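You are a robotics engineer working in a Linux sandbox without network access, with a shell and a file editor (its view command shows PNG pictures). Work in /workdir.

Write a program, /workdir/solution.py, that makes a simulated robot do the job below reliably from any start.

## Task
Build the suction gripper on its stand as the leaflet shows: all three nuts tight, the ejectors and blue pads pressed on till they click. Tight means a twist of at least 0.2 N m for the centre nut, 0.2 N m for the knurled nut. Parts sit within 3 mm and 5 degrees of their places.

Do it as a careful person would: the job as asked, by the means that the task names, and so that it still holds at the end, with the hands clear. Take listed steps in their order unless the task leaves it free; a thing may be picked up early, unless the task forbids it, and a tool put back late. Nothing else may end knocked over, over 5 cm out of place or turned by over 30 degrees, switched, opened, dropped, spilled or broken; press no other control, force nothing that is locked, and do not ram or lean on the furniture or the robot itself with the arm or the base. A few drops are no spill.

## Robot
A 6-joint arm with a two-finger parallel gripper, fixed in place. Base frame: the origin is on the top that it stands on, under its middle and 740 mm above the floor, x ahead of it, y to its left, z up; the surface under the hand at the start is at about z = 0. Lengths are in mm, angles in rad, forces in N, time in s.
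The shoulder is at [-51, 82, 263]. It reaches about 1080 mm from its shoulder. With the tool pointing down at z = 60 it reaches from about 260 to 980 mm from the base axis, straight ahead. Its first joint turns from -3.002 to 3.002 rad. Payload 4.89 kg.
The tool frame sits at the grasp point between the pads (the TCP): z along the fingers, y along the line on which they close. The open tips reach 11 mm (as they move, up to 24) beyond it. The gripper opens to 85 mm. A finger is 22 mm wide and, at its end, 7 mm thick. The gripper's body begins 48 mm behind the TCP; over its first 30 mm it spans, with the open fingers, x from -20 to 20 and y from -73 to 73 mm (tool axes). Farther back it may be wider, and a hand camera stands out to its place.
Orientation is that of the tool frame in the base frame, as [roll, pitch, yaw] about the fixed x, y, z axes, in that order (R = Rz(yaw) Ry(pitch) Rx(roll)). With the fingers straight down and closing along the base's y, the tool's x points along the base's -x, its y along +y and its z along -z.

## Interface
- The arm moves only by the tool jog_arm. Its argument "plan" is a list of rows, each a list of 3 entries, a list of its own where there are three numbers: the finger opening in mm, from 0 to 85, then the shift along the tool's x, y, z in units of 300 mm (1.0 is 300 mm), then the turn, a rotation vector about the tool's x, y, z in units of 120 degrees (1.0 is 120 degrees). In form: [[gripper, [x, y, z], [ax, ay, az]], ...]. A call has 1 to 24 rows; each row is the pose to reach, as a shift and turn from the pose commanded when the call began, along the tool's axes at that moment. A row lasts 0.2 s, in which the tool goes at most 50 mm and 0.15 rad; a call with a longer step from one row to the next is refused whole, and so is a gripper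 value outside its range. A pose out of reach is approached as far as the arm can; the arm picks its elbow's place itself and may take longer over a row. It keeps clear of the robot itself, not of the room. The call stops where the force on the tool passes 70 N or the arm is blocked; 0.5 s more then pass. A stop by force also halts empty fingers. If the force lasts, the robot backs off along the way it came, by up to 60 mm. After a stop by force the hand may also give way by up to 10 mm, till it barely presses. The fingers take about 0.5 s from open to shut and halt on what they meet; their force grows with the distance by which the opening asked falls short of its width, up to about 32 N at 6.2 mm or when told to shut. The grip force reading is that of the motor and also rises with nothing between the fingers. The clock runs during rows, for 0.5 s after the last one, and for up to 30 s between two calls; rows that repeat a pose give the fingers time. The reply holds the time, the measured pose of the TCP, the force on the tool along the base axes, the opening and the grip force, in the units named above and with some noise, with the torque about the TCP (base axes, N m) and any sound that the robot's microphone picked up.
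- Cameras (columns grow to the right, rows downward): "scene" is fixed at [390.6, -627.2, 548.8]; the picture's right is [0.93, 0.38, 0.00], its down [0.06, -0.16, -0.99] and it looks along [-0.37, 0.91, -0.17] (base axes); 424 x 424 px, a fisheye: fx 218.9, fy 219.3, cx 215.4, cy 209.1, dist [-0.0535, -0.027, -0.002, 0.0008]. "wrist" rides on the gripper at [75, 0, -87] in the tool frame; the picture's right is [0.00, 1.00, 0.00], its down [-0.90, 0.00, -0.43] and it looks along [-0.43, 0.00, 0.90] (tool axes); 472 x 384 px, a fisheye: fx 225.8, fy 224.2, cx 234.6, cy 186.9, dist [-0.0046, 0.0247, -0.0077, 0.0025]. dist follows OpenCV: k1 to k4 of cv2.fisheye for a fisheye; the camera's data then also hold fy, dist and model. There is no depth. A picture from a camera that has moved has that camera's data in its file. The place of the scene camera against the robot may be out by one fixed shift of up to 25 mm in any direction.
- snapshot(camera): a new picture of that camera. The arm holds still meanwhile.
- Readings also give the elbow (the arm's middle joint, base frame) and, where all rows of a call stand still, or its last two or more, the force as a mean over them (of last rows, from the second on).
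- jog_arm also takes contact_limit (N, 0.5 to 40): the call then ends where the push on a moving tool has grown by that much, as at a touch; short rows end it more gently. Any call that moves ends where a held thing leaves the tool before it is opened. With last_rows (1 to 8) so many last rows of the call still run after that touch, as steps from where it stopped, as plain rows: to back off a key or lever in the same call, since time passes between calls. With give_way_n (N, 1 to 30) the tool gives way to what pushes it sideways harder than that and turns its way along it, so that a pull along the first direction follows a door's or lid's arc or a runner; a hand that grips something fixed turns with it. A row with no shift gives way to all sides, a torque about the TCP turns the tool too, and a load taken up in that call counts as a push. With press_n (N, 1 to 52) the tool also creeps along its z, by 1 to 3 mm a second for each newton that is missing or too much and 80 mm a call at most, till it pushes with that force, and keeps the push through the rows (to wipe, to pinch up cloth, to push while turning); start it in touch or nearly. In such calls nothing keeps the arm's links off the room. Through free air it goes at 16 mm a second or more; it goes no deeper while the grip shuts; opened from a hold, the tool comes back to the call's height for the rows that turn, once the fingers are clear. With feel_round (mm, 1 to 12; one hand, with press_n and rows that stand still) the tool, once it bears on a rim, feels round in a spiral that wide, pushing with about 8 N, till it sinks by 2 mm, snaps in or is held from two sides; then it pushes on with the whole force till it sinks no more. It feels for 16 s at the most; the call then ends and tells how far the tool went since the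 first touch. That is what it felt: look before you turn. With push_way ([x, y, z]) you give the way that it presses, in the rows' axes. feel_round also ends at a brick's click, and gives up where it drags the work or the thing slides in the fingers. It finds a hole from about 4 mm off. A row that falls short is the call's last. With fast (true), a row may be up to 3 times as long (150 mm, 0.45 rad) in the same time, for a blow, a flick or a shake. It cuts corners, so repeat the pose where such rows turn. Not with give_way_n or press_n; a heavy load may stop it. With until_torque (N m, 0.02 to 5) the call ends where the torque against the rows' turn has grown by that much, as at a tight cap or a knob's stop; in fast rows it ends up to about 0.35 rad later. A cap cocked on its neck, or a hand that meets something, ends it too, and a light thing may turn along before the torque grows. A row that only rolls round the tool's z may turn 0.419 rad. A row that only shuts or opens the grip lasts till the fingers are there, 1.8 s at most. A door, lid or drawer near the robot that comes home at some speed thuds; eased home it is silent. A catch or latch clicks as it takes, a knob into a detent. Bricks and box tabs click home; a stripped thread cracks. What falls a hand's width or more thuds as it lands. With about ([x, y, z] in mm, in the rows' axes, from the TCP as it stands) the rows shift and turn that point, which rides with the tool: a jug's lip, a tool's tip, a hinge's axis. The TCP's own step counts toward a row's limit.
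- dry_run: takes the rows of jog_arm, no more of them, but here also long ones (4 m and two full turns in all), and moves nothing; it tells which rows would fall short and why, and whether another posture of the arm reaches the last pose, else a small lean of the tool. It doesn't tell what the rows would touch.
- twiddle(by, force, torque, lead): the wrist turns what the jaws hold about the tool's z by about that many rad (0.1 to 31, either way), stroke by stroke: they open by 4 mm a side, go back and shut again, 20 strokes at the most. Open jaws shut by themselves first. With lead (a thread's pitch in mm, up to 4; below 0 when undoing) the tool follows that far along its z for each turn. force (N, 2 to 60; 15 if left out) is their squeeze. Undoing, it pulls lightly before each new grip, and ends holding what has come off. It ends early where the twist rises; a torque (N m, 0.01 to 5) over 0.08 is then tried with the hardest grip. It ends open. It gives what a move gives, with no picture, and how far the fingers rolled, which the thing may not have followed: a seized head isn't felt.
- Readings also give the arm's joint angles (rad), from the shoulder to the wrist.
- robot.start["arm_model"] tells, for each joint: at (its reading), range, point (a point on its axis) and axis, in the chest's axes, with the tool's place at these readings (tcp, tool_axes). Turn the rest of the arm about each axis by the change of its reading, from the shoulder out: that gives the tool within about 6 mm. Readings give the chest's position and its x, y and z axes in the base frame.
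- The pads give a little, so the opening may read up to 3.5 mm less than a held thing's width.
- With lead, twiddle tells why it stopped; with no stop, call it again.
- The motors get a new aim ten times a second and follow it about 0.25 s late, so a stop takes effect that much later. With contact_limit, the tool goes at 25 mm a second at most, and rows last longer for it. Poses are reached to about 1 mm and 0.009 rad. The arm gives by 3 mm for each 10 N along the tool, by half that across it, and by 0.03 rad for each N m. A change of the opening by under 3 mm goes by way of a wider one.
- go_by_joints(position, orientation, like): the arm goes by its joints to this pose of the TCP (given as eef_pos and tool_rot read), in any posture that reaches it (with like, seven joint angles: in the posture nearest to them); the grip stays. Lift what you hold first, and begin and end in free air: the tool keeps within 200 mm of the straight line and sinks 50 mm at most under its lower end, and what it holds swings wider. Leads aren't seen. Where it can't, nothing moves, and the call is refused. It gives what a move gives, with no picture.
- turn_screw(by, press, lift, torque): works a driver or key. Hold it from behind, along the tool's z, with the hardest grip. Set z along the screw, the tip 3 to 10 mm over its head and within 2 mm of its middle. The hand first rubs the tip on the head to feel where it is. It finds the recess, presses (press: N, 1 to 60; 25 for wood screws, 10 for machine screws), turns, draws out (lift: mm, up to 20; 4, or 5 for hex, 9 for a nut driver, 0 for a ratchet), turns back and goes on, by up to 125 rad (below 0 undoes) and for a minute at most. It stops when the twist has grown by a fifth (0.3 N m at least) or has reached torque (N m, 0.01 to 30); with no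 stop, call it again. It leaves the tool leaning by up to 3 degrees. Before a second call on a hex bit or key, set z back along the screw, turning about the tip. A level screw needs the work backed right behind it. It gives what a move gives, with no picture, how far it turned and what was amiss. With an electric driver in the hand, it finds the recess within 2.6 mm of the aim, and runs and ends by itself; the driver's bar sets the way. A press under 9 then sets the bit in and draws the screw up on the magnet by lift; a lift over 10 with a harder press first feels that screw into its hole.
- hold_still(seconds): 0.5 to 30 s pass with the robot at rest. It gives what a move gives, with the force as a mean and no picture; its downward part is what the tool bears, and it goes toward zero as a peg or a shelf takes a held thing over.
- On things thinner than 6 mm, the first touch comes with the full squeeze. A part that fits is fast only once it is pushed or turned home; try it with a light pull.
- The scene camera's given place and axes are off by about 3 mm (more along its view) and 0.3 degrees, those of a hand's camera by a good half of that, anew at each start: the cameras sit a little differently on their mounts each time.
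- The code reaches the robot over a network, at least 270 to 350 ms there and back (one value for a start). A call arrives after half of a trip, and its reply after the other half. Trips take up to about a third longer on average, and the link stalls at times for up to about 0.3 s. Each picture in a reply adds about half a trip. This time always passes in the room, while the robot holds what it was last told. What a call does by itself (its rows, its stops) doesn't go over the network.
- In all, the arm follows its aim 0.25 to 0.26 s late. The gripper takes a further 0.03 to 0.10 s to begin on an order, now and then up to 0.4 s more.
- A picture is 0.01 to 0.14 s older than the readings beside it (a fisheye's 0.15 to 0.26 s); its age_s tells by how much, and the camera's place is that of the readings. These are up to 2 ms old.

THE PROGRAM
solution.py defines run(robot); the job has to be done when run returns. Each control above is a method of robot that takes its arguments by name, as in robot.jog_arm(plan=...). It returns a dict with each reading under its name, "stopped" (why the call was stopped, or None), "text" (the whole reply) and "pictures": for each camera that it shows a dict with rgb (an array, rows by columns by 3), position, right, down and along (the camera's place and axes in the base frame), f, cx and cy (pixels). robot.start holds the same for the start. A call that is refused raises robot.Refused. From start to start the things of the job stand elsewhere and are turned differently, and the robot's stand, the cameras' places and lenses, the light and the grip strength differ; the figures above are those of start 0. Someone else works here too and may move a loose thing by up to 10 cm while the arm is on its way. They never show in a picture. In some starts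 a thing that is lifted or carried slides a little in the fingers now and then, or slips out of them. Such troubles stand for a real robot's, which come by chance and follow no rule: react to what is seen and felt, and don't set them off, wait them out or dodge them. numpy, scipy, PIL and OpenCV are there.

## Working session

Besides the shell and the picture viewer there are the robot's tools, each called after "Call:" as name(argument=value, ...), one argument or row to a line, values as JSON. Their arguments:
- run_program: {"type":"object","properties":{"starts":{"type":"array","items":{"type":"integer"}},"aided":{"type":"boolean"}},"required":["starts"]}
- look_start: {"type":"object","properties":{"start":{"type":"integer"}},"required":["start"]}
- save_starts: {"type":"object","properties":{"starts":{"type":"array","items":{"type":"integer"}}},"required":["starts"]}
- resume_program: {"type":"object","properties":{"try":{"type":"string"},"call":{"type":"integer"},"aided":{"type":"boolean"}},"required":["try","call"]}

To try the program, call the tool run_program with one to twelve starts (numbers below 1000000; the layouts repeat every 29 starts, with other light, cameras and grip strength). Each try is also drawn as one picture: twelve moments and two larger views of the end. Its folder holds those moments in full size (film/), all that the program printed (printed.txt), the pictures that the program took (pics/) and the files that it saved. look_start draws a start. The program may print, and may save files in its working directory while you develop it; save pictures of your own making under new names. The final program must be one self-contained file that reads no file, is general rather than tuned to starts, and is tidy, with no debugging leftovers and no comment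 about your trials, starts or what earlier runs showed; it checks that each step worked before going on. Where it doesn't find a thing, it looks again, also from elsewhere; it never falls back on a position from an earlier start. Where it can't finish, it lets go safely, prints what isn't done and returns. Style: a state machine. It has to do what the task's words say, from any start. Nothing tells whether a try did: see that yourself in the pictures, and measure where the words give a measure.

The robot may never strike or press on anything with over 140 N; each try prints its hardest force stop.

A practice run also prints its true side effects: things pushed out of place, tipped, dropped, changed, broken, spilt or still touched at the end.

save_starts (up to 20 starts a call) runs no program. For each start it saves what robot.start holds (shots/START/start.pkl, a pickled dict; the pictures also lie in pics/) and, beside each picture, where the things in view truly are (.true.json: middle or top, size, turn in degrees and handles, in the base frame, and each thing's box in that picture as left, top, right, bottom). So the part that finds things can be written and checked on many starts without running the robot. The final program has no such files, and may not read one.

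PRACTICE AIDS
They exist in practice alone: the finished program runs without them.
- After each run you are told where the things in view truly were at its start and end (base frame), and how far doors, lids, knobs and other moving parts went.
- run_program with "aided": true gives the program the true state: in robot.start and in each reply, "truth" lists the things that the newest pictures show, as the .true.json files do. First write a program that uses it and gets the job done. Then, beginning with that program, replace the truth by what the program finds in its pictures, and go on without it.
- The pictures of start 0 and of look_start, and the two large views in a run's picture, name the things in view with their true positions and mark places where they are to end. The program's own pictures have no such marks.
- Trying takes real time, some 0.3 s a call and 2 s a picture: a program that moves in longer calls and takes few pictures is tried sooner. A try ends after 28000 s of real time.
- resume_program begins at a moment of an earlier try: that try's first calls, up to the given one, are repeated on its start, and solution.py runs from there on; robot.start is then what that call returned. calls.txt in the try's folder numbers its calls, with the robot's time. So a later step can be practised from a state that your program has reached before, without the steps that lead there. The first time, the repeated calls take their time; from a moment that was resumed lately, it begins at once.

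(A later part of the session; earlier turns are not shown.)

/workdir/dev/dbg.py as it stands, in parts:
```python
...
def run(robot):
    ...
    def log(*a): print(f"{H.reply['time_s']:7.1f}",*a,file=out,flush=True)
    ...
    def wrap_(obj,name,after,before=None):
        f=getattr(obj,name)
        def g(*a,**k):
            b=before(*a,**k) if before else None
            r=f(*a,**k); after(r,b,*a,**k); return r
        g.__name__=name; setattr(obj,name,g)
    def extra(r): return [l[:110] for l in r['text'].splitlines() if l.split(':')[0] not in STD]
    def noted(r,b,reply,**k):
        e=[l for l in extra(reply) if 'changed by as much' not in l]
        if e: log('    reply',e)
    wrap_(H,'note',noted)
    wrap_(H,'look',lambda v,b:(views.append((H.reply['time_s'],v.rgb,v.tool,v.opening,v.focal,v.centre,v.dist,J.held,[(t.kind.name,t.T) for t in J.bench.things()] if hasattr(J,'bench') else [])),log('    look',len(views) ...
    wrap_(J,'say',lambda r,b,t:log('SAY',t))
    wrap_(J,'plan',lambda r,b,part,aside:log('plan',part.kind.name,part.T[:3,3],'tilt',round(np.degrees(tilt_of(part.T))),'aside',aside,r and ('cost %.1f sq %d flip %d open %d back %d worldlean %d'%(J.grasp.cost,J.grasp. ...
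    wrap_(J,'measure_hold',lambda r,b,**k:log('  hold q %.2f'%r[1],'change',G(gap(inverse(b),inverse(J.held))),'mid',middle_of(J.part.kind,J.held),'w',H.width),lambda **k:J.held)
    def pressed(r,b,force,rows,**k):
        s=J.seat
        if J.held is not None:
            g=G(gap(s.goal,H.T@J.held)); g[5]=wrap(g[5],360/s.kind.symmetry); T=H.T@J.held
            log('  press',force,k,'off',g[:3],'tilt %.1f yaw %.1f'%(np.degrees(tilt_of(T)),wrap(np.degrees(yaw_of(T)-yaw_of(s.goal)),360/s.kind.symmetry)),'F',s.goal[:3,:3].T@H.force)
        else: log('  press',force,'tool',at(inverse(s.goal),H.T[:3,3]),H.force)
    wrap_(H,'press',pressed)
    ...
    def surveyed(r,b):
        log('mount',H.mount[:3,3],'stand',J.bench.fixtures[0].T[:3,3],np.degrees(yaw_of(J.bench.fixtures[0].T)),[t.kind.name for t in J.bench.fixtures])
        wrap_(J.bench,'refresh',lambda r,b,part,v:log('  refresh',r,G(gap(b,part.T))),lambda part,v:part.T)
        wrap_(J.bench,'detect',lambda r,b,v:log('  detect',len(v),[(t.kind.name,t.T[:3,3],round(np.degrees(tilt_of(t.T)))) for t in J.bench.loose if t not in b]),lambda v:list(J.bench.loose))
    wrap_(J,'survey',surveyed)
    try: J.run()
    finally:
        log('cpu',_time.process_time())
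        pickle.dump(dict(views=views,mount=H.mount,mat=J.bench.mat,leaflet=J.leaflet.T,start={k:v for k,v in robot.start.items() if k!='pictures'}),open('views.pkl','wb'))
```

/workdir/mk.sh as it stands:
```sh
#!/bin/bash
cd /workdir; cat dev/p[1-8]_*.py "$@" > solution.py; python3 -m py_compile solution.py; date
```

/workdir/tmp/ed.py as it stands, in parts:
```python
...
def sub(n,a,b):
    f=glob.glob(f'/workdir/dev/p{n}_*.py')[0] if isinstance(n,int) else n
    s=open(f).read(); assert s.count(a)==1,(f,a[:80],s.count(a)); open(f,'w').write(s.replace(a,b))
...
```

```bash
cd /workdir && sed -n 331,700p dev/p8_job.py; cat tmp/lib.py tmp/ed.py tmp/gp.py
```

```text
            grasp = self.best_grasp(part, self.bench.obstacles([part]), None if aside else self.seat)
            if grasp is None:
                break
            grasp.square &= not (aside or grasp.flipped)
            with self.arm.posture(grasp.flipped):
                if grasp.square or self.free_spot(part, grasp, inverse(grasp.tool)) is not None:
                    self.part, self.grasp, self.aside = part, grasp, aside
                    return True
            self.shunned.append(part.T @ grasp.tool)
        return False

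    def free_spot(self, part, grasp, held):
        return self.grasper.free_spot(part, grasp, held, self.ghosts(part.kind), self.bad_spots)

    def forget(self, part):
        self.bench.loose.remove(part)
        self.hints.insert(0, part.T[:3, 3] * (1, 1, 0))

    def pick(self):
        hand, part, name = self.hand, self.part, self.part.kind.name
        for _ in range(3):
            self.take_posture(self.grasp.flipped)
            before, hand.opening = part.T, self.grasp.opening
            self.travel(part.T @ self.grasp.tool @ shift(z=-self.grasp.back))
            if not self.bench.refresh(part, hand.look()):
                self.forget(part)
                raise Setback(f"the {name} isn't where it was")
            if part.kind.symmetry > 2 and max(tilt_of(before), tilt_of(part.T)) < 0.3:
                part.T = part.T @ spin(z=-gap(before, part.T)[5])
            step, others = gap(before, part.T), self.bench.obstacles([part])
            if np.linalg.norm(step[:3]) < 6 and np.linalg.norm(step[3:]) < 0.15 \
                    and self.grasper.reachable(part, self.grasp, 0.0, others):
                break
            if not self.plan(part, self.aside):
                raise Setback(f"the {name} can't be grasped as it lies")
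        else:
            raise Setback(f"the {name} can't be measured steadily")
        grasp = self.grasp
        T = part.T @ grasp.tool
        hand.settle(T @ shift(z=-min(grasp.back, 40)), 1.2)
        if hand.feel(T, 6):
            if apart(hand.T, T) > 2.5:
                self.shunned.append(T)
                hand.line(T @ shift(z=-grasp.back), 12)
                raise Setback(f"the fingers met something beside the {name}")
            hand.line(hand.aim @ shift(z=-0.8))
        error = gap(T, hand.T)
        hand.grip(0)
        if not -4.5 < hand.width - grasp.width < 2.5:
            self.shunned.append(T)
            hand.grip(max(grasp.opening, hand.width + 5))
            hand.line(hand.aim @ shift(z=-grasp.back), 12)
            raise Setback(f"the fingers didn't close on the {name}")
        self.bench.loose.remove(part)
        self.held = shift(-error[0], 0, -error[2]) @ inverse(grasp.tool)
        if part.kind.leans:
            self.hints.append(part.T[:3, 3] * (1, 1, 0))
        self.measure_hold(lifted=False)
        start = hand.aim
        for step in grasp.way_out:
            if hand.feel(start @ step, 22):
                self.check_hold()
                raise Setback(f"the {name} is caught")
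        return self.put_on if self.holds_square() else self.put_aside

    def put_aside(self):
        """Sets the part down where the hand can take it squarely when its turn comes."""
        hand, part = self.hand, self.part
        spot = self.free_spot(part, self.grasp, self.held)
        back = spot is None
        spot = part.T if back else spot
        self.grasp.square = False
        self.travel(shift(z=40) @ spot @ inverse(self.held))
        view, _ = self.measure_hold()
        ground = at(spot, part.shape.skin) * (1, 1, 0)
        ground = ground[view.sees(ground, [(part.shape.solid, view.tool @ self.held)] + blockers(self.bench.things()))]
        if not back and len(ground) > 10 and is_green(view.colours(ground)).mean() < 0.75:
            self.bad_spots.append(spot)
            raise Setback("the spot isn't bare")
        T = spot @ inverse(self.held)
        hand.line(shift(z=15) @ T, 12)
        touched = hand.feel(shift(z=-5) @ T, 3 + 2 * part.kind.leans)
        self.check_hold()
        if touched and hand.T[2, 3] - T[2, 3] > 7 and not back:
            self.bad_spots.append(spot)
            hand.line(shift(z=45) @ T, 12)
            raise Setback("something lies on the spot")
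        part.T, part.views = shift(*(hand.T - T)[:2, 3]) @ spot, []
        self.let_go(12)
        self.bench.loose.append(part)
        hand.line(hand.aim @ shift(z=-55), 15)
        if not self.bench.refresh(part, hand.look()):
            self.forget(part)
        self.say(f"put the {part.kind.name} aside")
        return self.choose

    # ---- states: putting a part on

    def put_on(self):
        hand, kind = self.hand, self.seat.kind
        goal = self.grasper.seating(self.seat, self.grasp, self.held)
        if goal is None:
            return self.put_aside
        self.travel(shift(z=kind.entry + 24) @ goal @ inverse(self.held))
        self.measure_hold()
        if not self.holds_square():
            return self.put_aside
        hand.snapped = False
        hand.settle(shift(z=kind.entry + 4) @ goal @ inverse(self.held), 0.5)
        if not (self.lower(goal) and (kind.joint != "snaps" or self.snap())):
            hand.press(1, 2)
            hand.feel(shift(z=kind.entry + 24 - gap(goal, hand.T @ self.held)[2]) @ hand.aim, 25)
            self.check_hold()
            self.grasp.square = self.seat.setbacks % 3 != 2
            raise Setback(f"the {kind.name} didn't go on")
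        hand.press(2, 2)
        self.mark_seated()
        self.let_go()
        hand.line(shift(z=55) @ hand.aim, 15)
        return self.fasten

    def lower(self, goal):
        """Works the held part down over its pins; tells whether it went on."""
        hand, kind = self.hand, self.seat.kind
        enough = {"rests": 1.8, "screws": kind.entry - 3.0, "snaps": kind.entry - 2.0}[kind.joint]
        force = 10 if kind.joint == "rests" else 6
        height, stalls = np.inf, 0
        while stalls < 4:
            if stalls % 2:
                hand.press(force, 2, feel_round=3)
            else:
                hand.press(force, 8 if kind.joint == "rests" else 5)
            self.check_hold()
            before, off = height, gap(goal, hand.T @ self.held)
            height = off[2]
            if np.linalg.norm(off[:2]) > 4.5 or height < -5:
                return False
            if height < enough:
                return True
            if height > before - 1.0:
                self.measure_hold()
                stalls += 1
                if gap(goal, hand.T @ self.held)[2] < enough:
                    return True
        return False

    def snap(self):
        """Presses the held part home; tells whether it clicked, or else holds against a light pull."""
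        hand = self.hand
        for force in (18, 26, 34):
            if force == 18 or not hand.snapped:
                hand.press(force, 6)
        self.check_hold()
        if not hand.snapped:
            hand.press(1, 4)
            hand.snapped = hand.feel(shift(z=6) @ hand.aim, 9)
        return hand.snapped

    def fasten(self):
        """Checks the part in its seat, and tightens it or presses it home till it is fast."""
        seat, kind = self.seat, self.seat.kind
        height = self.height_in_seat()
        if height is None:
            self.bench.built.remove(seat.part)
            seat.part = None
            self.hints.insert(0, seat.goal[:3, 3] * (1, 1, 0))
            raise Setback(f"the {kind.name} isn't in its seat")
        if kind.joint == "screws":
            self.tighten(height)
            self.measure_built()
        elif kind.joint == "snaps" and not self.hand.snapped or height > 2.0:
            self.push_home(height)
        seat.done, self.shunned = True, []
        self.say(f"the {kind.name} is on")
        return self.choose

    def height_in_seat(self):
        """How high the part stands over its seat, or None if it isn't on its pins."""
        seat, kind = self.seat, self.seat.kind
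        others, pivot = self.bench.around(seat.goal, kind, [seat.part]), seat.goal
        play = (0.4, 0.4, 6, 0.003, 0.003, 0.02)
        for attempt in range(3):
            view = self.hand.look() if attempt == 0 else \
                self.look_at(at(seat.goal, 15 * UP), 200, yaw_of(seat.goal) + (attempt - 1.5) * PI, 0.6)
            if view is not None:
                T, score = max((fit(kind.shape, seat.goal @ shift(z=z), [view], others, play, (4, 2, 1.5), pivot)
                                for z in np.arange(0, min(kind.entry, 20) + 1, 4)), key=lambda pair: pair[1])
                off = gap(seat.goal, T)
                if score > 0.45 and np.linalg.norm(off[:2]) < 2.5:
                    return off[2]
        return None

    def over_seat(self, width, tips):
        """The tool's pose with the tips at that height over the seat, turned as near to the present one as it can be."""
        seat = self.seat
        poses = [seat.goal @ spin(z=i * PI / 6) @ shift(z=tips + tip_reach(width)) @ FLIP for i in range(12)]
        points, things = gripper_points(round(width) + 10, 2.0), self.bench.obstacles([seat.part])
        poses = [T for T in poses if self.planner.free(shift(z=3) @ T, points, things, 1.0)]
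        if not poses:
            raise Setback(f"there is no room over the {seat.kind.name}")
        return min(poses, key=lambda T: np.linalg.norm(gap(self.hand.aim, T)[3:]))

    def tighten(self, height):
        hand, kind = self.hand, self.seat.kind
        width = kind.faces[0][1]
        for _ in range(6):
            T = self.over_seat(width, max(height, 0) + 3.5)
            hand.opening = width + 10
            self.travel(shift(z=40) @ T)
            hand.settle(shift(z=20) @ T, 0.6)
            if hand.feel(T, 6):
                hand.line(shift(z=55) @ T, 15)
                raise Setback(f"the fingers met something beside the {kind.name}")
            reply = hand.twiddle(31, lead=PITCH, torque=TORQUE)
            hand.opening = hand.width
            hand.line(shift(z=55) @ hand.aim, 15)
            height = self.height_in_seat()
            if height is None:
                raise Setback(f"the {kind.name} came off")
            if "torque asked for" in (reply["stopped"] or "") and height < 1.5:
                return
        raise Setback(f"the {kind.name} doesn't come tight")

    def push_home(self, height):
        """Presses on the part with the shut fingers."""
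        hand, kind = self.hand, self.seat.kind
        top = kind.shape.skin[:, 2].max()
        T = self.over_seat(0, top + max(height, 0) + 3)
        hand.opening = 0.0
        self.travel(shift(z=25) @ T)
        hand.settle(T, 0.8)
        for force in (12, 24, 36):
            hand.press(force, 5)
        hand.press(2, 2)
        hand.line(shift(z=45) @ hand.aim, 15)
        hand.grip(60)
        height = self.height_in_seat()
        if height is None or height > 1.5:
            raise Setback(f"the {kind.name} doesn't go home")

    def measure_built(self):
        """Measures the part that the last nut has fixed: its holes leave it a little play."""
        seat = min((s for s in self.seats if s.kind.leans and s.done),
                   key=lambda s: np.linalg.norm(middle_of(s.kind, s.T) - self.seat.goal[:3, 3]))
        part, (half_x, half_y) = seat.part, seat.kind.half
        views = []
        for s in SIDES:
            end = at(part.T, (0.6 * s * half_x * (half_x > half_y), 0.5 * s * half_y * (half_y > half_x), 15))
            views += self.look_round(end, 175, [yaw_of(part.T) + s * PI / 2 * (half_y > half_x) + (s < 0) * PI * (half_x > half_y)])
        T, score = fit(part.shape, part.T, views, self.bench.around(part.T, part.kind, [part]), (1, 1, 0.3, 0.003, 0.003, 0.02))
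        if score > 0.5:
            part.T = T

    # ---- states: trouble and the end

    def recover(self):
        """Gets the hand clear, and goes on with the part in it if there is one."""
        points, things = self.riding(), self.bench.obstacles()
        if not self.planner.free(self.hand.aim, points, things, TRAVEL_ROOM) or not self.hand.sure:
            self.rise(35)
        self.check_hold()
        if self.held is None:
            return self.choose
        self.measure_hold()
        return self.put_on if self.holds_square() else self.put_aside

    def finish(self):
        left = [seat.kind.name for seat in self.seats if not seat.done]
        print("the gripper is built" if self.seats and not left else "not done: " + (", ".join(left) or "everything"))
        if self.held is not None:
            self.put_aside()
        if self.seats:
            self.take_posture(False)
            self.travel(self.home)
        return None


def run(robot):
    Job(robot).run()
import sys,pickle,glob,os,json
exec(''.join(open(f).read() for f in sorted(glob.glob('/workdir/dev/p[1-8]_*.py'))))
np.set_printoptions(precision=2,suppress=True,linewidth=170)
_a=np.arctan2(0.431,0.9023); NOM=pose([75,0,-87.25],np.array([[0,1,0],[-np.cos(_a),0,-np.sin(_a)],[-np.sin(_a),0,np.cos(_a)]]).T)
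RUNS=sorted([r.split('/')[-2] for r in glob.glob('/workdir/runs/01[012]*/survey.pkl')],key=lambda s:int(s.split('start')[1]))
def draw(view,items,S=4,half=(70,60),centre=None,others=()):
    c=view.project(items[0][1][:3,3] if centre is None else np.array(centre,float)); x0=int(c[0]-half[0]); y0=int(c[1]-half[1])
    M=np.array([[S,0,-(x0-0.5)*S-0.5],[0,S,-(y0-0.5)*S-0.5]],float)
    im=cv2.warpAffine(view.rgb[:,:,::-1].copy(),M,(int(2*half[0]*S),int(2*half[1]*S)),flags=cv2.INTER_CUBIC)
    for shape,T in items:
        o=Outline(shape,T,view,others).search(1.5); m=o.misses(T) if len(o.points) else []
        for p,w,e in zip(o.pixels,o.weights,m):
            q=M@[p[0],p[1],1]
            cv2.circle(im,(int(q[0]*16),int(q[1]*16)),18,(0,255,255) if (w>0.25 and abs(e)<0.8) else (255,0,255),-1,cv2.LINE_AA,4)
    return im
def grid(ims,n,out='/workdir/tmp/a.png'):
    ims=list(ims)
    while len(ims)%n: ims.append(np.zeros_like(ims[0]))
    cv2.imwrite(out,np.vstack([np.hstack(ims[i:i+n]) for i in range(0,len(ims),n)]))
def survey(run):
    d=pickle.load(open(f'/workdir/runs/{run}/survey.pkl','rb'))
    d['views']=[View(pic,given_pose(pic)@inverse(NOM),NOM,w) for tag,pic,tool,w in d['log']]; return d
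def tri(obs):
    A=np.zeros((3,3));b=np.zeros(3)
    for v,uv in obs:
        d=v.rays(uv); M=np.eye(3)-np.outer(d,d); A+=M; b+=M@v.eye
    P=np.linalg.solve(A,b)
    return P,[round(float(np.linalg.norm(v.project(P)-uv)),1) for v,uv in obs]
def ortho(v,T,w,h,res,z=0):
    xs=np.arange(-w/2,w/2+1e-6,res); ys=-np.arange(-h/2,h/2+1e-6,res)
    P=at(T,np.stack([*np.meshgrid(xs,ys),np.full((len(ys),len(xs)),z)],-1))
    return v.colours(P)[:,:,::-1].astype(np.uint8).copy()
KIND={k.name:k for k in FINDING_ORDER+[STANDS]}
def load(run):
    d=pickle.load(open(glob.glob(f'/workdir/runs/{run}*/views.pkl')[0],'rb')); V=[]
    for t,rgb,tool,op,f,c,dist,held,things in d['views']:
        v=View(dict(f=f[0],fy=f[1],cx=c[0],cy=c[1],dist=dist,rgb=rgb),tool,d['mount'],op); v.t,v.held,v.things=t,held,things; V.append(v)
    d['V']=V; return d
def label(im,t): cv2.putText(im,str(t),(4,16),0,0.55,(0,0,255),2); return im
def raw(v,P,S=4,half=(50,45)): return draw(v,[],S,half,P)
import glob
def sub(n,a,b):
    f=glob.glob(f'/workdir/dev/p{n}_*.py')[0] if isinstance(n,int) else n
    s=open(f).read(); assert s.count(a)==1,(f,a[:80],s.count(a)); open(f,'w').write(s.replace(a,b))
def span(n,a,z,b):
    f=glob.glob(f'/workdir/dev/p{n}_*.py')[0]
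    s=open(f).read(); assert s.count(a)==1,(f,a,s.count(a)); i=s.index(a); j=s.index(z,i+1) if z else len(s); open(f,'w').write(s[:i]+b+s[j:])
exec(open('/workdir/tmp/lib.py').read())
import time,types
W=pickle.load(open('/workdir/tmp/worlds.pkl','rb'))
KIND={k.name:k for k in FINDING_ORDER+[STANDS]}
def make(w):
    J=Job.__new__(Job); J.arm=Kinematics(w['start']); b=J.bench=Bench(w['M']); b.unknown=[]
    b.furniture.append(Thing(LEAFLET,w['L']))
    for n,T in w['things']:
        k=KIND[n]; (b.loose if k.faces else b.fixtures).append(Thing(k.shape,T,k))
    J.planner=Planner(J.arm,pose(at(b.mat,(0,-150,250)),FLIP[:3,:3]))
    home=level(at(b.mat,(0,-170,330)),yaw_of(b.mat)-PI/2)@FLIP
    J.hand=types.SimpleNamespace(mount=NOM,aim=home,width=85,opening=85,reply={'joint angles':[0]*7,'time_s':0})
    J.grasper=Grasper(J.planner,b,J.hand); J.seats=leaflet_order(b.fixtures[0]); J.hints=[];J.shunned=[];J.bad_spots=[];J.held=None;J.searches=0
    return J
def sim(r):
    J=make(W[r]); b=J.bench; H=J.hand; out=[]; t0=time.process_time(); n=0
    def go(T,tag):
        way=J.way_to(T)
        if way is None: out.append('NOWAY '+tag)
        H.aim=T; return len(way or [])
    rows=0
    while n<45:
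        n+=1; t=time.process_time()
        try: st=J.choose()
        except Setback as e:
            out.append('SETBACK '+str(e)); J.hints=[]; s=J.seat; s.done=True; s.part=Thing(s.kind.shape,s.T,s.kind); b.built.append(s.part); continue
        if st==J.finish: break
        if st==J.search:
            out.append('missing '+J.seat.kind.name); s=J.seat; s.done=True; s.part=Thing(s.kind.shape,s.T,s.kind); b.built.append(s.part); continue
        g,p=J.grasp,J.part; T=p.T@g.tool; H.opening=H.width=g.opening
        if g.flipped!=J.arm.flipped:
            H.follow=lambda way:setattr(H,'aim',way[-1]); H.swing=lambda T,j:(setattr(H,'aim',T),H.reply.update({'joint angles':[0,0,0,0,0,-1 if g.flipped else 1,0]}))
            try: J.take_posture(g.flipped); out.append('FLIP' if g.flipped else 'unflip')
            except Setback as e: out.append(str(e).upper()); J.arm.flipped=g.flipped
        rows+=go(T@shift(z=-g.back),'pick '+p.kind.name); b.loose.remove(p); J.held=inverse(g.tool); H.aim=T@g.way_out[-1]
        tag=f"{p.kind.name[:5]}{g.cost:.1f}"
        if J.aside or not g.square:
            spot=J.free_spot(p,g,J.held)
            if spot is None: out.append('NOSPOT '+tag); spot=p.T
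            rows+=go(shift(z=40)@spot@g.tool,'aside'); p.T=spot; b.loose.append(p); H.aim=spot@g.tool@shift(z=-55)
            out.append(('EARLY ' if J.aside else 'regrasp ')+tag)
        else:
            goal=J.grasper.seating(J.seat,g,J.held); s=J.seat
            rows+=go(shift(z=s.kind.entry+24)@goal@g.tool,'seat '+p.kind.name); s.done=True; s.part=p; p.T=s.goal; b.built.append(p); H.aim=shift(z=55)@goal@g.tool
            if g.cost>1: out.append(tag)
        J.held=None
        if time.process_time()-t>25: out.append('slow%.0f'%(time.process_time()-t))
    print(r,'cpu %.0f'%(time.process_time()-t0),'rows',rows,out,flush=True)
if __name__=='__main__':
    import multiprocessing as mp
    rs=[r for r in RUNS if r in W and (len(sys.argv)<2 or r.split('start')[1] in sys.argv[1:])]
    with mp.Pool(2) as p: p.map(sim,rs,1)
```

```bash
cd /workdir && python3 - <<'E'
exec(open('tmp/ed.py').read())
sub('dev/dbg.py',"    wrap_(J,'say',lambda r,b,t:log('SAY',t))\n","""    J.say=lambda t:(log('SAY',t),None if t.endswith(' is on') or t.startswith('found') or t.startswith('put the') else print(f"{H.reply['time_s']:.0f}",t[:70]))
    truths=[]
    def snap_(camera,f=robot.snapshot):
        r=f(camera=camera); truths.append(r.get('truth')); return r
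    robot.snapshot=snap_
""")
sub('dev/dbg.py',"pickle.dump(dict(views=views,","pickle.dump(dict(views=views,truths=truths,")
E
./mk.sh dev/dbg.py; (OMP_NUM_THREADS=1 nohup python3 tmp/gp.py > tmp/gp.out 2>&1 &)
```

```text
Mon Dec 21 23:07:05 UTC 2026
```

Call:
run_program(
  starts=[7,9,12,13,14,17],
  aided=true,
)

```text
start 7: the program ran to its end; ended at 1621 s after 671 calls; force stops 0; side effects: none; picture: runs/020_start7/film.png
truly, at the start (base frame, mm): flange adapter middle [352.0, 175.0, 10.0], turned 53.0 degrees; cross beam middle [633.0, 74.0, 33.0], turned 45.0 degrees; pad plate middle [455.0, -153.0, 21.0], turned -31.0 degrees; pad plate middle [496.0, 115.0, 33.0], turned 76.0 degrees; centre nut middle [438.0, -2.0, 7.0], turned -113.0 degrees; knurled nut middle [452.0, 85.0, 7.0], turned -101.0 degrees; knurled nut middle [395.0, 50.0, 7.0], turned -93.0 degrees; vacuum ejector middle [567.0, 355.0, 18.0], turned -50.0 degrees; vacuum ejector middle [765.0, 325.0, 18.0], turned -4.0 degrees; suction pad middle [601.0, 134.0, 10.0], turned -171.0 degrees; suction pad middle [854.0, 334.0, 10.0], turned -139.0 degrees; suction pad middle [883.0, 364.0, 10.0], turned 4.0 degrees; suction pad middle [572.0, 219.0, 20.0], turned 164.0 degrees; suction pad middle [511.0, 283.0, 10.0], turned -119.0 degrees; suction pad middle [875.0, 425.0, 10.0], turned 83.0 degrees; suction pad middle [631.0, 263.0, 10.0], turned -33.0 degrees
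truly, at the end (base frame, mm): flange adapter middle [513.0, 194.0, 60.0], turned 44.0 degrees; cross beam middle [513.0, 194.0, 87.0], turned 45.0 degrees; pad plate middle [427.0, 107.0, 103.0], turned 45.0 degrees; pad plate middle [599.0, 280.0, 103.0], turned 45.0 degrees; centre nut middle [513.0, 194.0, 89.0], turned -115.0 degrees; knurled nut middle [599.0, 280.0, 97.0], turned -100.0 degrees; knurled nut middle [427.0, 107.0, 97.0], turned 175.0 degrees; vacuum ejector middle [468.0, 148.0, 100.0], turned 44.0 degrees; vacuum ejector middle [558.0, 239.0, 100.0], turned 45.0 degrees; suction pad middle [451.0, 59.0, 126.0], turned -28.0 degrees; suction pad middle [623.0, 232.0, 126.0], turned -140.0 degrees; suction pad middle [551.0, 304.0, 126.0], turned 3.0 degrees; suction pad middle [475.0, 83.0, 126.0], turned 164.0 degrees; suction pad middle [379.0, 132.0, 126.0], turned -149.0 degrees; suction pad middle [647.0, 256.0, 126.0], turned 84.0 degrees; suction pad middle [403.0, 156.0, 126.0], turned -61.0 degrees
1205 put_on: the pad didn't go on
1225 put_on: the pad didn't go on
1250 put_on: the pad didn't go on
the gripper is built

start 9: the program ran to its end; ended at 1524 s after 605 calls; force stops 0; side effects: none; picture: runs/020_start9/film.png
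truly, at the start (base frame, mm): flange adapter middle [487.0, 33.0, 10.0], turned 141.0 degrees; cross beam middle [668.0, 110.0, 33.0], turned 45.0 degrees; pad plate middle [411.0, -40.0, 23.0], turned 98.0 degrees; pad plate middle [484.0, 161.0, 28.0], turned 153.0 degrees; centre nut middle [540.0, 106.0, 7.0], turned -141.0 degrees; knurled nut middle [297.0, -219.0, 7.0], turned -42.0 degrees; knurled nut middle [434.0, 180.0, 7.0], turned -60.0 degrees; vacuum ejector middle [658.0, 12.0, 18.0], turned -12.0 degrees; vacuum ejector middle [899.0, 374.0, 18.0], turned -170.0 degrees; suction pad middle [552.0, 499.0, 10.0], turned 53.0 degrees; suction pad middle [673.0, 260.0, 10.0], turned 80.0 degrees; suction pad middle [615.0, 389.0, 10.0], turned 88.0 degrees; suction pad middle [594.0, 438.0, 10.0], turned 156.0 degrees; suction pad middle [753.0, 287.0, 10.0], turned -164.0 degrees; suction pad middle [749.0, 424.0, 18.0], turned -34.0 degrees; suction pad middle [588.0, 249.0, 20.0], turned -149.0 degrees
truly, at the end (base frame, mm): flange adapter middle [548.0, 229.0, 60.0], turned -135.0 degrees; cross beam middle [548.0, 230.0, 87.0], turned 45.0 degrees; pad plate middle [461.0, 144.0, 103.0], turned 45.0 degrees; pad plate middle [634.0, 317.0, 103.0], turned 45.0 degrees; centre nut middle [548.0, 230.0, 89.0], turned -168.0 degrees; knurled nut middle [634.0, 316.0, 97.0], turned 28.0 degrees; knurled nut middle [461.0, 144.0, 97.0], turned -53.0 degrees; vacuum ejector middle [502.0, 184.0, 100.0], turned 46.0 degrees; vacuum ejector middle [593.0, 275.0, 100.0], turned -134.0 degrees; suction pad middle [609.0, 364.0, 126.0], turned 21.0 degrees; suction pad middle [413.0, 168.0, 126.0], turned 82.0 degrees; suction pad middle [585.0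, 340.0, 126.0], turned 89.0 degrees; suction pad middle [437.0, 192.0, 126.0], turned 122.0 degrees; suction pad middle [509.0, 120.0, 126.0], turned -164.0 degrees; suction pad middle [658.0, 269.0, 126.0], turned -29.0 degrees; suction pad middle [485.0, 96.0, 126.0], turned -148.0 degrees
280 put_on: the flange adapter slipped out of the fingers
328 put_on: the flange adapter didn't go on
624 put_on: the pad plate slipped out of the fingers
715 put_on: the knurled nut slipped out of the fingers
the gripper is built

start 12: the program ran to its end; ended at 1417 s after 544 calls; force stops 0; side effects: none; picture: runs/020_start12/film.png
truly, at the start (base frame, mm): flange adapter middle [307.0, -185.0, 10.0], turned 20.0 degrees; cross beam middle [669.0, 109.0, 33.0], turned 45.0 degrees; pad plate middle [388.0, 191.0, 21.0], turned 134.0 degrees; pad plate middle [449.0, 23.0, 23.0], turned 122.0 degrees; centre nut middle [639.0, 175.0, 7.0], turned 64.0 degrees; knurled nut middle [433.0, 142.0, 7.0], turned -72.0 degrees; knurled nut middle [433.0, -104.0, 7.0], turned -33.0 degrees; vacuum ejector middle [825.0, 349.0, 18.0], turned 79.0 degrees; vacuum ejector middle [903.0, 406.0, 18.0], turned 70.0 degrees; suction pad middle [537.0, 91.0, 10.0], turned -149.0 degrees; suction pad middle [908.0, 479.0, 10.0], turned -163.0 degrees; suction pad middle [894.0, 320.0, 10.0], turned -71.0 degrees; suction pad middle [783.0, 315.0, 10.0], turned 146.0 degrees; suction pad middle [478.0, 310.0, 10.0], turned 113.0 degrees; suction pad middle [831.0, 206.0, 10.0], turned 132.0 degrees; suction pad middle [566.0, 377.0, 10.0], turned 119.0 degrees
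truly, at the end (base frame, mm): flange adapter middle [549.0, 229.0, 60.0], turned 44.0 degrees; cross beam middle [549.0, 229.0, 87.0], turned 45.0 degrees; pad plate middle [635.0, 315.0, 103.0], turned 45.0 degrees; pad plate middle [462.0, 143.0, 103.0], turned 45.0 degrees; centre nut middle [549.0, 229.0, 89.0], turned 33.0 degrees; knurled nut middle [462.0, 143.0, 97.0], turned -96.0 degrees; knurled nut middle [635.0, 315.0, 97.0], turned -6.0 degrees; vacuum ejector middle [503.0, 184.0, 100.0], turned 46.0 degrees; vacuum ejector middle [594.0, 274.0, 100.0], turned 44.0 degrees; suction pad middle [486.0, 95.0, 126.0], turned -150.0 degrees; suction pad middle [611.0, 363.0, 126.0], turned -134.0 degrees; suction pad middle [683.0, 291.0, 126.0], turned -71.0 degrees; suction pad middle [659.0, 267.0, 126.0], turned 113.0 degrees; suction pad middle [414.0, 167.0, 126.0], turned 115.0 degrees; suction pad middle [587.0, 339.0, 126.0], turned 163.0 degrees; suction pad middle [438.0, 191.0, 126.0], turned 151.0 degrees
111 put_aside: the pad plate slipped out of the fingers
the gripper is built

start 13: the program ran to its end; ended at 2072 s after 844 calls; force stops 0; side effects: none; picture: runs/020_start13/film.png
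truly, at the start (base frame, mm): flange adapter middle [428.0, -84.0, 10.0], turned 131.0 degrees; cross beam middle [561.0, 128.0, 31.0], turned 131.0 degrees; pad plate middle [351.0, -252.0, 21.0], turned 116.0 degrees; pad plate middle [326.0, 136.0, 28.0], turned -58.0 degrees; centre nut middle [328.0, -154.0, 7.0], turned -80.0 degrees; knurled nut middle [175.0, 54.0, 7.0], turned 40.0 degrees; knurled nut middle [544.0, -32.0, 7.0], turned 149.0 degrees; vacuum ejector middle [678.0, 598.0, 18.0], turned -66.0 degrees; vacuum ejector middle [912.0, 323.0, 18.0], turned 55.0 degrees; suction pad middle [448.0, 277.0, 10.0], turned 70.0 degrees; suction pad middle [862.0, 301.0, 10.0], turned 177.0 degrees; suction pad middle [735.0, 178.0, 14.0], turned 142.0 degrees; suction pad middle [564.0, 357.0, 10.0], turned 72.0 degrees; suction pad middle [659.0, 325.0, 10.0], turned -76.0 degrees; suction pad middle [665.0, 511.0, 10.0], turned 90.0 degrees; leaflet middle [337.0, 452.0, 132.0], turned 36.0 degrees
truly, at the end (base frame, mm): flange adapter middle [548.0, 229.0, 60.0], turned -135.0 degrees; cross beam middle [548.0, 229.0, 87.0], turned -135.0 degrees; pad plate middle [634.0, 316.0, 103.0], turned 45.0 degrees; pad plate middle [463.0, 143.0, 103.0], turned -135.0 degrees; centre nut middle [549.0, 229.0, 89.0], turned -52.0 degrees; knurled nut middle [634.0, 316.0, 97.0], turned 107.0 degrees; knurled nut middle [463.0, 142.0, 97.0], turned 146.0 degrees; vacuum ejector middle [594.0, 275.0, 100.0], turned -133.0 degrees; vacuum ejector middle [504.0, 183.0, 100.0], turned 45.0 degrees; suction pad middle [400.0, 362.0, 10.0], turned 21.0 degrees; suction pad middle [658.0, 268.0, 126.0], turned 179.0 degrees; suction pad middle [487.0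, 95.0, 126.0], turned 85.0 degrees; suction pad middle [682.0, 292.0, 126.0], turned 15.0 degrees; suction pad middle [414.0, 167.0, 126.0], turned 54.0 degrees; suction pad middle [511.0, 119.0, 126.0], turned -93.0 degrees; suction pad middle [586.0, 339.0, 126.0], turned 10.0 degrees
534 put_on: the pad plate slipped out of the fingers
548 fasten: the pad plate isn't in its seat
631 pick: the pad plate slipped out of the fingers
656 put_on: the pad plate slipped out of the fingers
683 pick: the pad plate can't be measured steadily
1252 pick: the pad isn't where it was
1364 pick: the pad isn't where it was
1551 put_aside: something lies on the spot
2057 the pad is nowhere to be seen
not done: pad

start 14: the program ran to its end; ended at 1474 s after 581 calls; force stops 2, the hardest at 70 N; side effects: none; picture: runs/020_start14/film.png
truly, at the start (base frame, mm): flange adapter middle [419.0, -82.0, 10.0], turned -45.0 degrees; cross beam middle [676.0, 159.0, 30.0], turned -158.0 degrees; pad plate middle [487.0, 50.0, 21.0], turned 65.0 degrees; pad plate middle [336.0, 134.0, 29.0], turned -89.0 degrees; centre nut middle [408.0, -172.0, 7.0], turned 30.0 degrees; knurled nut middle [367.0, -137.0, 7.0], turned -75.0 degrees; knurled nut middle [574.0, 25.0, 7.0], turned -170.0 degrees; vacuum ejector middle [532.0, 382.0, 18.0], turned -132.0 degrees; vacuum ejector middle [600.0, 439.0, 18.0], turned 26.0 degrees; suction pad middle [663.0, 455.0, 10.0], turned -33.0 degrees; suction pad middle [595.0, 353.0, 10.0], turned 125.0 degrees; suction pad middle [734.0, 568.0, 10.0], turned 177.0 degrees; suction pad middle [721.0, 519.0, 10.0], turned -57.0 degrees; suction pad middle [492.0, 284.0, 10.0], turned -56.0 degrees
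truly, at the end (base frame, mm): flange adapter middle [548.0, 230.0, 60.0], turned 46.0 degrees; cross beam middle [548.0, 230.0, 87.0], turned -135.0 degrees; pad plate middle [634.0, 316.0, 103.0], turned 45.0 degrees; pad plate middle [461.0, 144.0, 103.0], turned -135.0 degrees; centre nut middle [548.0, 230.0, 89.0], turned 55.0 degrees; knurled nut middle [634.0, 316.0, 97.0], turned -34.0 degrees; knurled nut middle [461.0, 144.0, 97.0], turned -166.0 degrees; vacuum ejector middle [502.0, 185.0, 100.0], turned -135.0 degrees; vacuum ejector middle [593.0, 275.0, 100.0], turned 45.0 degrees; suction pad middle [610.0, 364.0, 126.0], turned 58.0 degrees; suction pad middle [657.0, 267.0, 126.0], turned 156.0 degrees; suction pad middle [437.0, 193.0, 126.0], turned -64.0 degrees; suction pad middle [413.0, 169.0, 126.0], turned 123.0 degrees; suction pad middle [682.0, 291.0, 126.0], turned 176.0 degrees; suction pad middle [586.0, 340.0, 126.0], turned -56.0 degrees; suction pad middle [485.0, 96.0, 126.0], turned -24.0 degrees
187 pick: the flange adapter isn't where it was
250 put_on: the cross beam slipped out of the fingers
527 pick: the fingers didn't close on the pad plate
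545 pick: the fingers didn't close on the pad plate
554 pick: the pad plate isn't where it was
the gripper is built

start 17: the program ran to its end; ended at 1678 s after 638 calls; force stops 0; side effects: none; picture: runs/020_start17/film.png
truly, at the start (base frame, mm): flange adapter middle [429.0, 94.0, 10.0], turned -31.0 degrees; cross beam middle [445.0, 500.0, 33.0], turned 90.0 degrees; pad plate middle [375.0, 271.0, 32.0], turned 44.0 degrees; pad plate middle [241.0, 408.0, 28.0], turned 177.0 degrees; knurled nut middle [339.0, 351.0, 7.0], turned 81.0 degrees; vacuum ejector middle [378.0, 660.0, 18.0], turned 130.0 degrees; vacuum ejector middle [265.0, 970.0, 18.0], turned -151.0 degrees; suction pad middle [279.0, 921.0, 18.0], turned -133.0 degrees; suction pad middle [155.0, 843.0, 10.0], turned -113.0 degrees; suction pad middle [484.0, 677.0, 10.0], turned -173.0 degrees; suction pad middle [245.0, 651.0, 10.0], turned 128.0 degrees; suction pad middle [366.0, 730.0, 10.0], turned 140.0 degrees; suction pad middle [353.0, 587.0, 10.0], turned 119.0 degrees; suction pad middle [419.0, 799.0, 10.0], turned -30.0 degrees; suction pad middle [225.0, 749.0, 18.0], turned 75.0 degrees; leaflet middle [24.0, 474.0, 133.0], turned 79.0 degrees
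truly, at the end (base frame, mm): flange adapter middle [275.0, 500.0, 60.0], turned 90.0 degrees; cross beam middle [275.0, 499.0, 87.0], turned 90.0 degrees; pad plate middle [275.0, 377.0, 103.0], turned 90.0 degrees; pad plate middle [275.0, 621.0, 103.0], turned 91.0 degrees; centre nut middle [275.0, 500.0, 89.0], turned 32.0 degrees; knurled nut middle [275.0, 377.0, 97.0], turned 121.0 degrees; knurled nut middle [276.0, 621.0, 97.0], turned 129.0 degrees; vacuum ejector middle [276.0, 435.0, 100.0], turned -90.0 degrees; vacuum ejector middle [276.0, 563.0, 100.0], turned -89.0 degrees; suction pad middle [224.0, 638.0, 127.0], turned -132.0 degrees; suction pad middle [225.0, 604.0, 126.0], turned -114.0 degrees; suction pad middle [326.0, 360.0, 126.0], turned -174.0 degrees; suction pad middle [224.0, 360.0, 126.0], turned 116.0 degrees; suction pad middle [326.0, 605.0, 127.0], turned 142.0 degrees; suction pad middle [326.0, 394.0, 126.0], turned 150.0 degrees; suction pad middle [326.0, 639.0, 126.0], turned -30.0 degrees
1257 pick: the fingers met something beside the ejector
1268 pick: the fingers met something beside the ejector
the gripper is built
```

```bash
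cd /workdir; cat tmp/gp.out | cut -c1-260; ls runs/020_start7; awk '$1>1170 && $1<1290' runs/020_start7/log.txt | cut -c1-170
```

```text
011_start1 cpu 21 rows 418 ['EARLY pad0.0', 'cross4.4', 'missing centre nut', 'regrasp eject3.3']
010_start0 cpu 26 rows 559 ['EARLY pad p0.9', 'EARLY pad0.0', 'EARLY pad0.0', 'FLIP', 'regrasp centr0.0', 'unflip', 'FLIP', 'regrasp pad p0.1', 'unflip', 'regrasp eject4.9', 'regrasp pad3.3']
011_start4 cpu 27 rows 556 ['EARLY centr0.0', 'cross1.0', 'eject1.7', 'regrasp eject3.3', 'regrasp pad3.3', 'regrasp pad3.5', 'regrasp pad3.6']
011_start2 cpu 50 rows 585 ['EARLY pad0.0', 'regrasp cross5.0', 'FLIP', 'regrasp centr0.9', 'unflip', 'FLIP', 'regrasp pad p0.3', 'unflip', 'eject1.0', 'regrasp pad3.3', 'regrasp pad3.3', 'pad1.2']
011_start5 cpu 22 rows 507 ['EARLY pad0.0', 'EARLY eject0.0', 'regrasp eject3.3', 'regrasp pad3.3', 'regrasp pad5.2']
010_start6 cpu 35 rows 564 ['EARLY pad p1.0', 'EARLY pad0.0', 'EARLY pad0.0', 'EARLY pad0.0', 'FLIP', 'regrasp centr0.0', 'unflip', 'regrasp pad p3.4', 'regrasp knurl5.1', 'regrasp eject3.6']
011_start7 cpu 59 rows 484 ['EARLY pad p4.8', 'EARLY pad0.0', 'EARLY pad1.8', 'EARLY pad0.0', 'EARLY eject0.1', 'EARLY knurl0.0', 'regrasp pad3.3', 'regrasp pad3.3']
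011_start9 cpu 31 rows 498 ['EARLY pad p0.9', 'EARLY pad0.0', 'EARLY pad0.0', 'EARLY pad0.7', 'EARLY knurl0.0']
011_start8 cpu 70 rows 550 ['EARLY pad p0.5', 'EARLY pad0.0', 'EARLY eject0.1', 'EARLY centr0.0', 'cross3.4', 'regrasp knurl3.3', 'regrasp knurl3.3', 'eject1.4', 'pad1.5', 'slow43']
011_start10 cpu 25 rows 460 ['EARLY pad p0.1', 'EARLY pad0.0', 'EARLY eject0.0', 'regrasp knurl5.2']
010_start11 cpu 29 rows 494 ['EARLY pad0.0', 'EARLY pad4.4', 'EARLY knurl0.0', 'EARLY knurl0.0', 'regrasp eject3.3', 'regrasp pad4.4']
011_start12 cpu 41 rows 483 ['EARLY pad p0.0', 'EARLY pad0.0', 'EARLY pad0.0', 'EARLY pad0.0', 'EARLY knurl0.0', 'regrasp eject3.3', 'regrasp pad4.2']
011_start14 cpu 31 rows 451 ['EARLY pad p0.0', 'EARLY pad0.0', 'pad p1.8', 'pad1.2', 'pad1.2', 'regrasp pad4.4']
012_start16 cpu 28 rows 503 ['EARLY pad p0.0', 'EARLY pad0.0', 'FLIP', 'regrasp knurl0.0', 'unflip', 'eject2.2', 'pad1.2', 'regrasp pad3.5']
011_start15 cpu 43 rows 578 ['EARLY pad p0.2', 'EARLY pad0.0', 'EARLY pad0.0', 'EARLY pad0.0', 'EARLY pad0.0', 'EARLY pad4.8', 'EARLY eject0.0', 'regrasp pad3.6']
012_start17 cpu 28 rows 594 ['EARLY pad p0.2', 'EARLY pad0.0', 'EARLY pad0.0', 'EARLY knurl0.1', 'eject1.0', 'regrasp eject4.7', 'regrasp pad3.3']
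012_start18 cpu 29 rows 470 ['EARLY pad0.0', 'EARLY pad0.0', 'EARLY pad0.0', 'eject2.1', 'regrasp pad4.3', 'regrasp pad4.3']
012_start19 cpu 28 rows 533 ['EARLY pad0.0', 'FLIP', 'regrasp pad p7.0', 'unflip', 'regrasp knurl3.3', 'eject1.5', 'regrasp pad3.5', 'regrasp pad3.5', 'regrasp pad4.7']
012_start20 cpu 19 rows 432 ['EARLY pad p0.2', 'EARLY pad0.0', 'FLIP', 'regrasp pad p4.3', 'unflip', 'missing knurled nut', 'missing knurled nut', 'pad1.6']
012_start22 cpu 22 rows 460 ['EARLY pad0.0', 'EARLY knurl0.0', 'regrasp centr3.3', 'pad p3.5', 'missing knurled nut', 'regrasp eject3.6']
012_start21 cpu 33 rows 598 ['EARLY pad p1.8', 'EARLY pad0.0', 'EARLY pad1.8', 'EARLY pad0.0', 'FLIP', 'regrasp centr0.0', 'unflip', 'regrasp pad p3.5', 'FLIP', 'regrasp knurl0.0', 'unflip', 'regrasp pad3.6']
012_start24 cpu 32 rows 557 ['EARLY pad p0.0', 'EARLY pad0.0', 'EARLY pad0.0', 'EARLY eject0.0', 'FLIP', 'regrasp centr5.4', 'unflip', 'FLIP', 'regrasp pad p0.9', 'unflip', 'regrasp pad3.5']
012_start25 cpu 31 rows 499 ['FLIP', 'EARLY pad p0.2', 'unflip', 'EARLY pad0.0', 'EARLY pad0.0', 'FLIP', 'EARLY knurl0.0', 'unflip', 'regrasp eject3.9']
012_start26 cpu 22 rows 495 ['EARLY pad p0.1', 'EARLY pad0.0', 'EARLY pad0.0', 'EARLY pad1.5', 'EARLY eject0.1', 'pad1.5']
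012_start27 cpu 40 rows 479 ['EARLY pad p0.0', 'EARLY pad0.0', 'FLIP', 'regrasp knurl0.0', 'unflip', 'regrasp pad3.3']
010_start28 cpu 113 rows 441 ['EARLY pad0.0', 'EARLY pad0.0', 'EARLY pad0.1', 'EARLY eject0.0', 'EARLY knurl0.0', 'EARLY knurl0.0', 'regrasp pad3.5', "SETBACK the pad can't be grasped", "SETBACK the pad can't be grasped"]
011_start32 cpu 31 rows 567 ['EARLY pad0.0', 'EARLY pad0.0', 'EARLY pad0.0', 'pad p1.9', 'FLIP', 'regrasp pad p0.2', 'unflip', 'regrasp pad3.3', 'regrasp pad4.3', 'regrasp pad4.7']
012_start23 cpu 2265 rows 480 ['EARLY pad p2.2', 'FLIP', 'regrasp centr0.0', 'unflip', 'FLIP', 'regrasp knurl0.0', 'unflip', 'regrasp pad3.0', 'slow91', 'regrasp pad3.0', 'slow97', 'regrasp pad3.0', 'slow94', 'regrasp pad3.0', 'slow82', 'regrasp pad3.0', 'slow
calls.txt
film
film.png
log.txt
pics
printed.txt
solution.py
views.pkl
 1171.8     look 101
 1171.8   refresh True [ 0.52 -0.54 -0.   -0.    0.    0.  ]
 1174.6   settle [ 0.43  0.48 -0.66 -0.21  0.17  0.04] 2.8 s
 1177.2   feel [-0.57  0.18  0.04]
 1178.5   grip 0 19.6 [-0.3  -0.34  0.36]
 1178.5     look 102
 1178.5   hold q 0.78 change [ 0.38  0.24  0.   -0.    0.   -0.  ] mid [ 0.19 -0.24 15.1 ] w 19.6
 1181.0   feel [ 0.53  0.38 -0.56]
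 1184.1     look 103
 1184.1   hold q 0.00 change [0. 0. 0. 0. 0. 0.] mid [ 0.19 -0.24 15.1 ] w 16.0
 1190.5   settle [-0.49 -0.05 -0.29  0.02 -0.   -0.05] 6.4 s
 1192.4   press 6 {} off [ 0.52 -0.74  2.99] tilt 0.1 yaw 0.1 F [ 0.11  0.09 -0.15]
 1194.4   press 18 {} off [ 0.41 -0.72  0.29] tilt 0.5 yaw 0.1 F [-0.2   0.54 15.54]
 1196.5   press 26 {} off [ 0.41 -0.72  0.19] tilt 0.5 yaw 0.1 F [-0.09  0.75 25.3 ]
 1198.5   press 34 {} off [ 0.46 -0.62  0.09] tilt 0.6 yaw 0.1 F [-0.45  0.83 33.2 ]
 1200.2   press 1 {} off [-0.37  0.91  0.29] tilt 0.2 yaw -0.0 F [ 0.21 -1.75  7.55]
 1201.4   feel [ 1.1 -0.1  0.6]
 1202.7   press 1 {} off [-0.97  1.73  4.39] tilt 0.1 yaw -0.0 F [ 0.12 -0.2  -0.09]
 1204.7   feel [ 0.3  -1.3  -0.19]
 1204.7 SAY put_on: the pad didn't go on
 1206.2     look 104
 1206.2   hold q 0.00 change [0. 0. 0. 0. 0. 0.] mid [ 0.19 -0.24 15.1 ] w 16.0
 1208.0     look 105
 1208.0   hold q 0.00 change [0. 0. 0. 0. 0. 0.] mid [ 0.19 -0.24 15.1 ] w 16.0
 1210.9   settle [-0.29  0.35  0.61  0.02 -0.    0.01] 2.9 s
 1212.8   press 6 {} off [0.3  0.32 1.99] tilt 0.1 yaw -0.0 F [-0.08 -0.2   0.13]
 1214.9   press 18 {} off [0.13 0.13 0.19] tilt 0.5 yaw 0.1 F [ 0.06  0.69 16.57]
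 1216.9   press 26 {} off [0.06 0.06 0.09] tilt 0.5 yaw 0.1 F [ 0.25  0.93 25.28]
 1219.0   press 34 {} off [ 0.04  0.01 -0.01] tilt 0.8 yaw -0.0 F [-1.57  0.3  33.55]
 1220.6   press 1 {} off [-0.9   1.72  0.59] tilt 0.2 yaw 0.0 F [ 0.6  -2.39  7.19]
 1221.9   feel [1.6 0.2 1.1]
 1223.1   press 1 {} off [-1.89  3.07  5.49] tilt 0.1 yaw 0.1 F [-0.17  0.07 -0.16]
 1225.2   feel [ 0.3  -0.4   0.31]
 1225.2 SAY put_on: the pad didn't go on
 1226.7     look 106
 1226.7   hold q 0.00 change [0. 0. 0. 0. 0. 0.] mid [ 0.19 -0.24 15.1 ] w 16.0
 1228.4     look 107
 1228.4   hold q 0.00 change [0. 0. 0. 0. 0. 0.] mid [ 0.19 -0.24 15.1 ] w 16.0
 1235.8   settle [0.11 0.75 0.61 0.14 0.11 0.06] 7.4 s
 1237.7   press 6 {} off [0.08 0.6  1.89] tilt 0.2 yaw -0.1 F [ 0.02 -0.09 -0.08]
 1239.8   press 18 {} off [0.11 0.48 0.29] tilt 0.4 yaw -0.1 F [ 0.2   0.58 16.22]
 1241.8   press 26 {} off [0.04 0.41 0.19] tilt 0.4 yaw -0.1 F [-0.    0.92 25.41]
 1243.9   press 34 {} off [0.04 0.37 0.09] tilt 0.6 yaw -0.1 F [ 0.24  1.17 33.21]
 1245.5   press 1 {} off [-1.33  1.74  0.49] tilt 0.4 yaw -0.1 F [ 0.   -1.89  7.55]
 1246.8   feel [1.1  1.01 1.2 ]
 1248.0   press 1 {} off [-1.34  3.28  5.19] tilt 0.2 yaw -0.1 F [ 0.16  0.13 -0.07]
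 1250.1   feel [-0.6  -0.3   0.81]
 1250.1 SAY put_on: the pad didn't go on
 1251.6     look 108
 1251.6   hold q 0.00 change [0. 0. 0. 0. 0. 0.] mid [ 0.19 -0.24 15.1 ] w 16.0
 1257.7     look 109
 1257.7   hold q 0.00 change [0. 0. 0. 0. 0. 0.] mid [ 0.19 -0.24 15.1 ] w 16.0
 1261.4   feel touched [  0.4    0.17 -10.62]
 1264.3     look 110
 1264.3   refresh False [0. 0. 0. 0. 0. 0.]
 1264.3 SAY put the pad aside
 1274.4     look 111
 1277.6     look 112
 1277.6   detect 2 [('pad', array([549.23, -32.61,   6.06]), 73)]
 1277.6 plan pad [549.23 -32.61   6.06] tilt 73 aside False ('cost 3.8 sq 0 flip 0 open 32 back 48 worldlean 0', 'tip', array([-0.  , -8.62, 12.42])) cpu 0.4
 1283.9     look 113
 1283.9   refresh True [ 0.28  0.03 -0.09 -0.   -0.31 -0.09]
 1286.7   settle [-1.1   0.14 -0.2   0.21  0.11 -0.23] 2.8 s
 1289.1   feel [-0.31  0.57  0.1 ]
```

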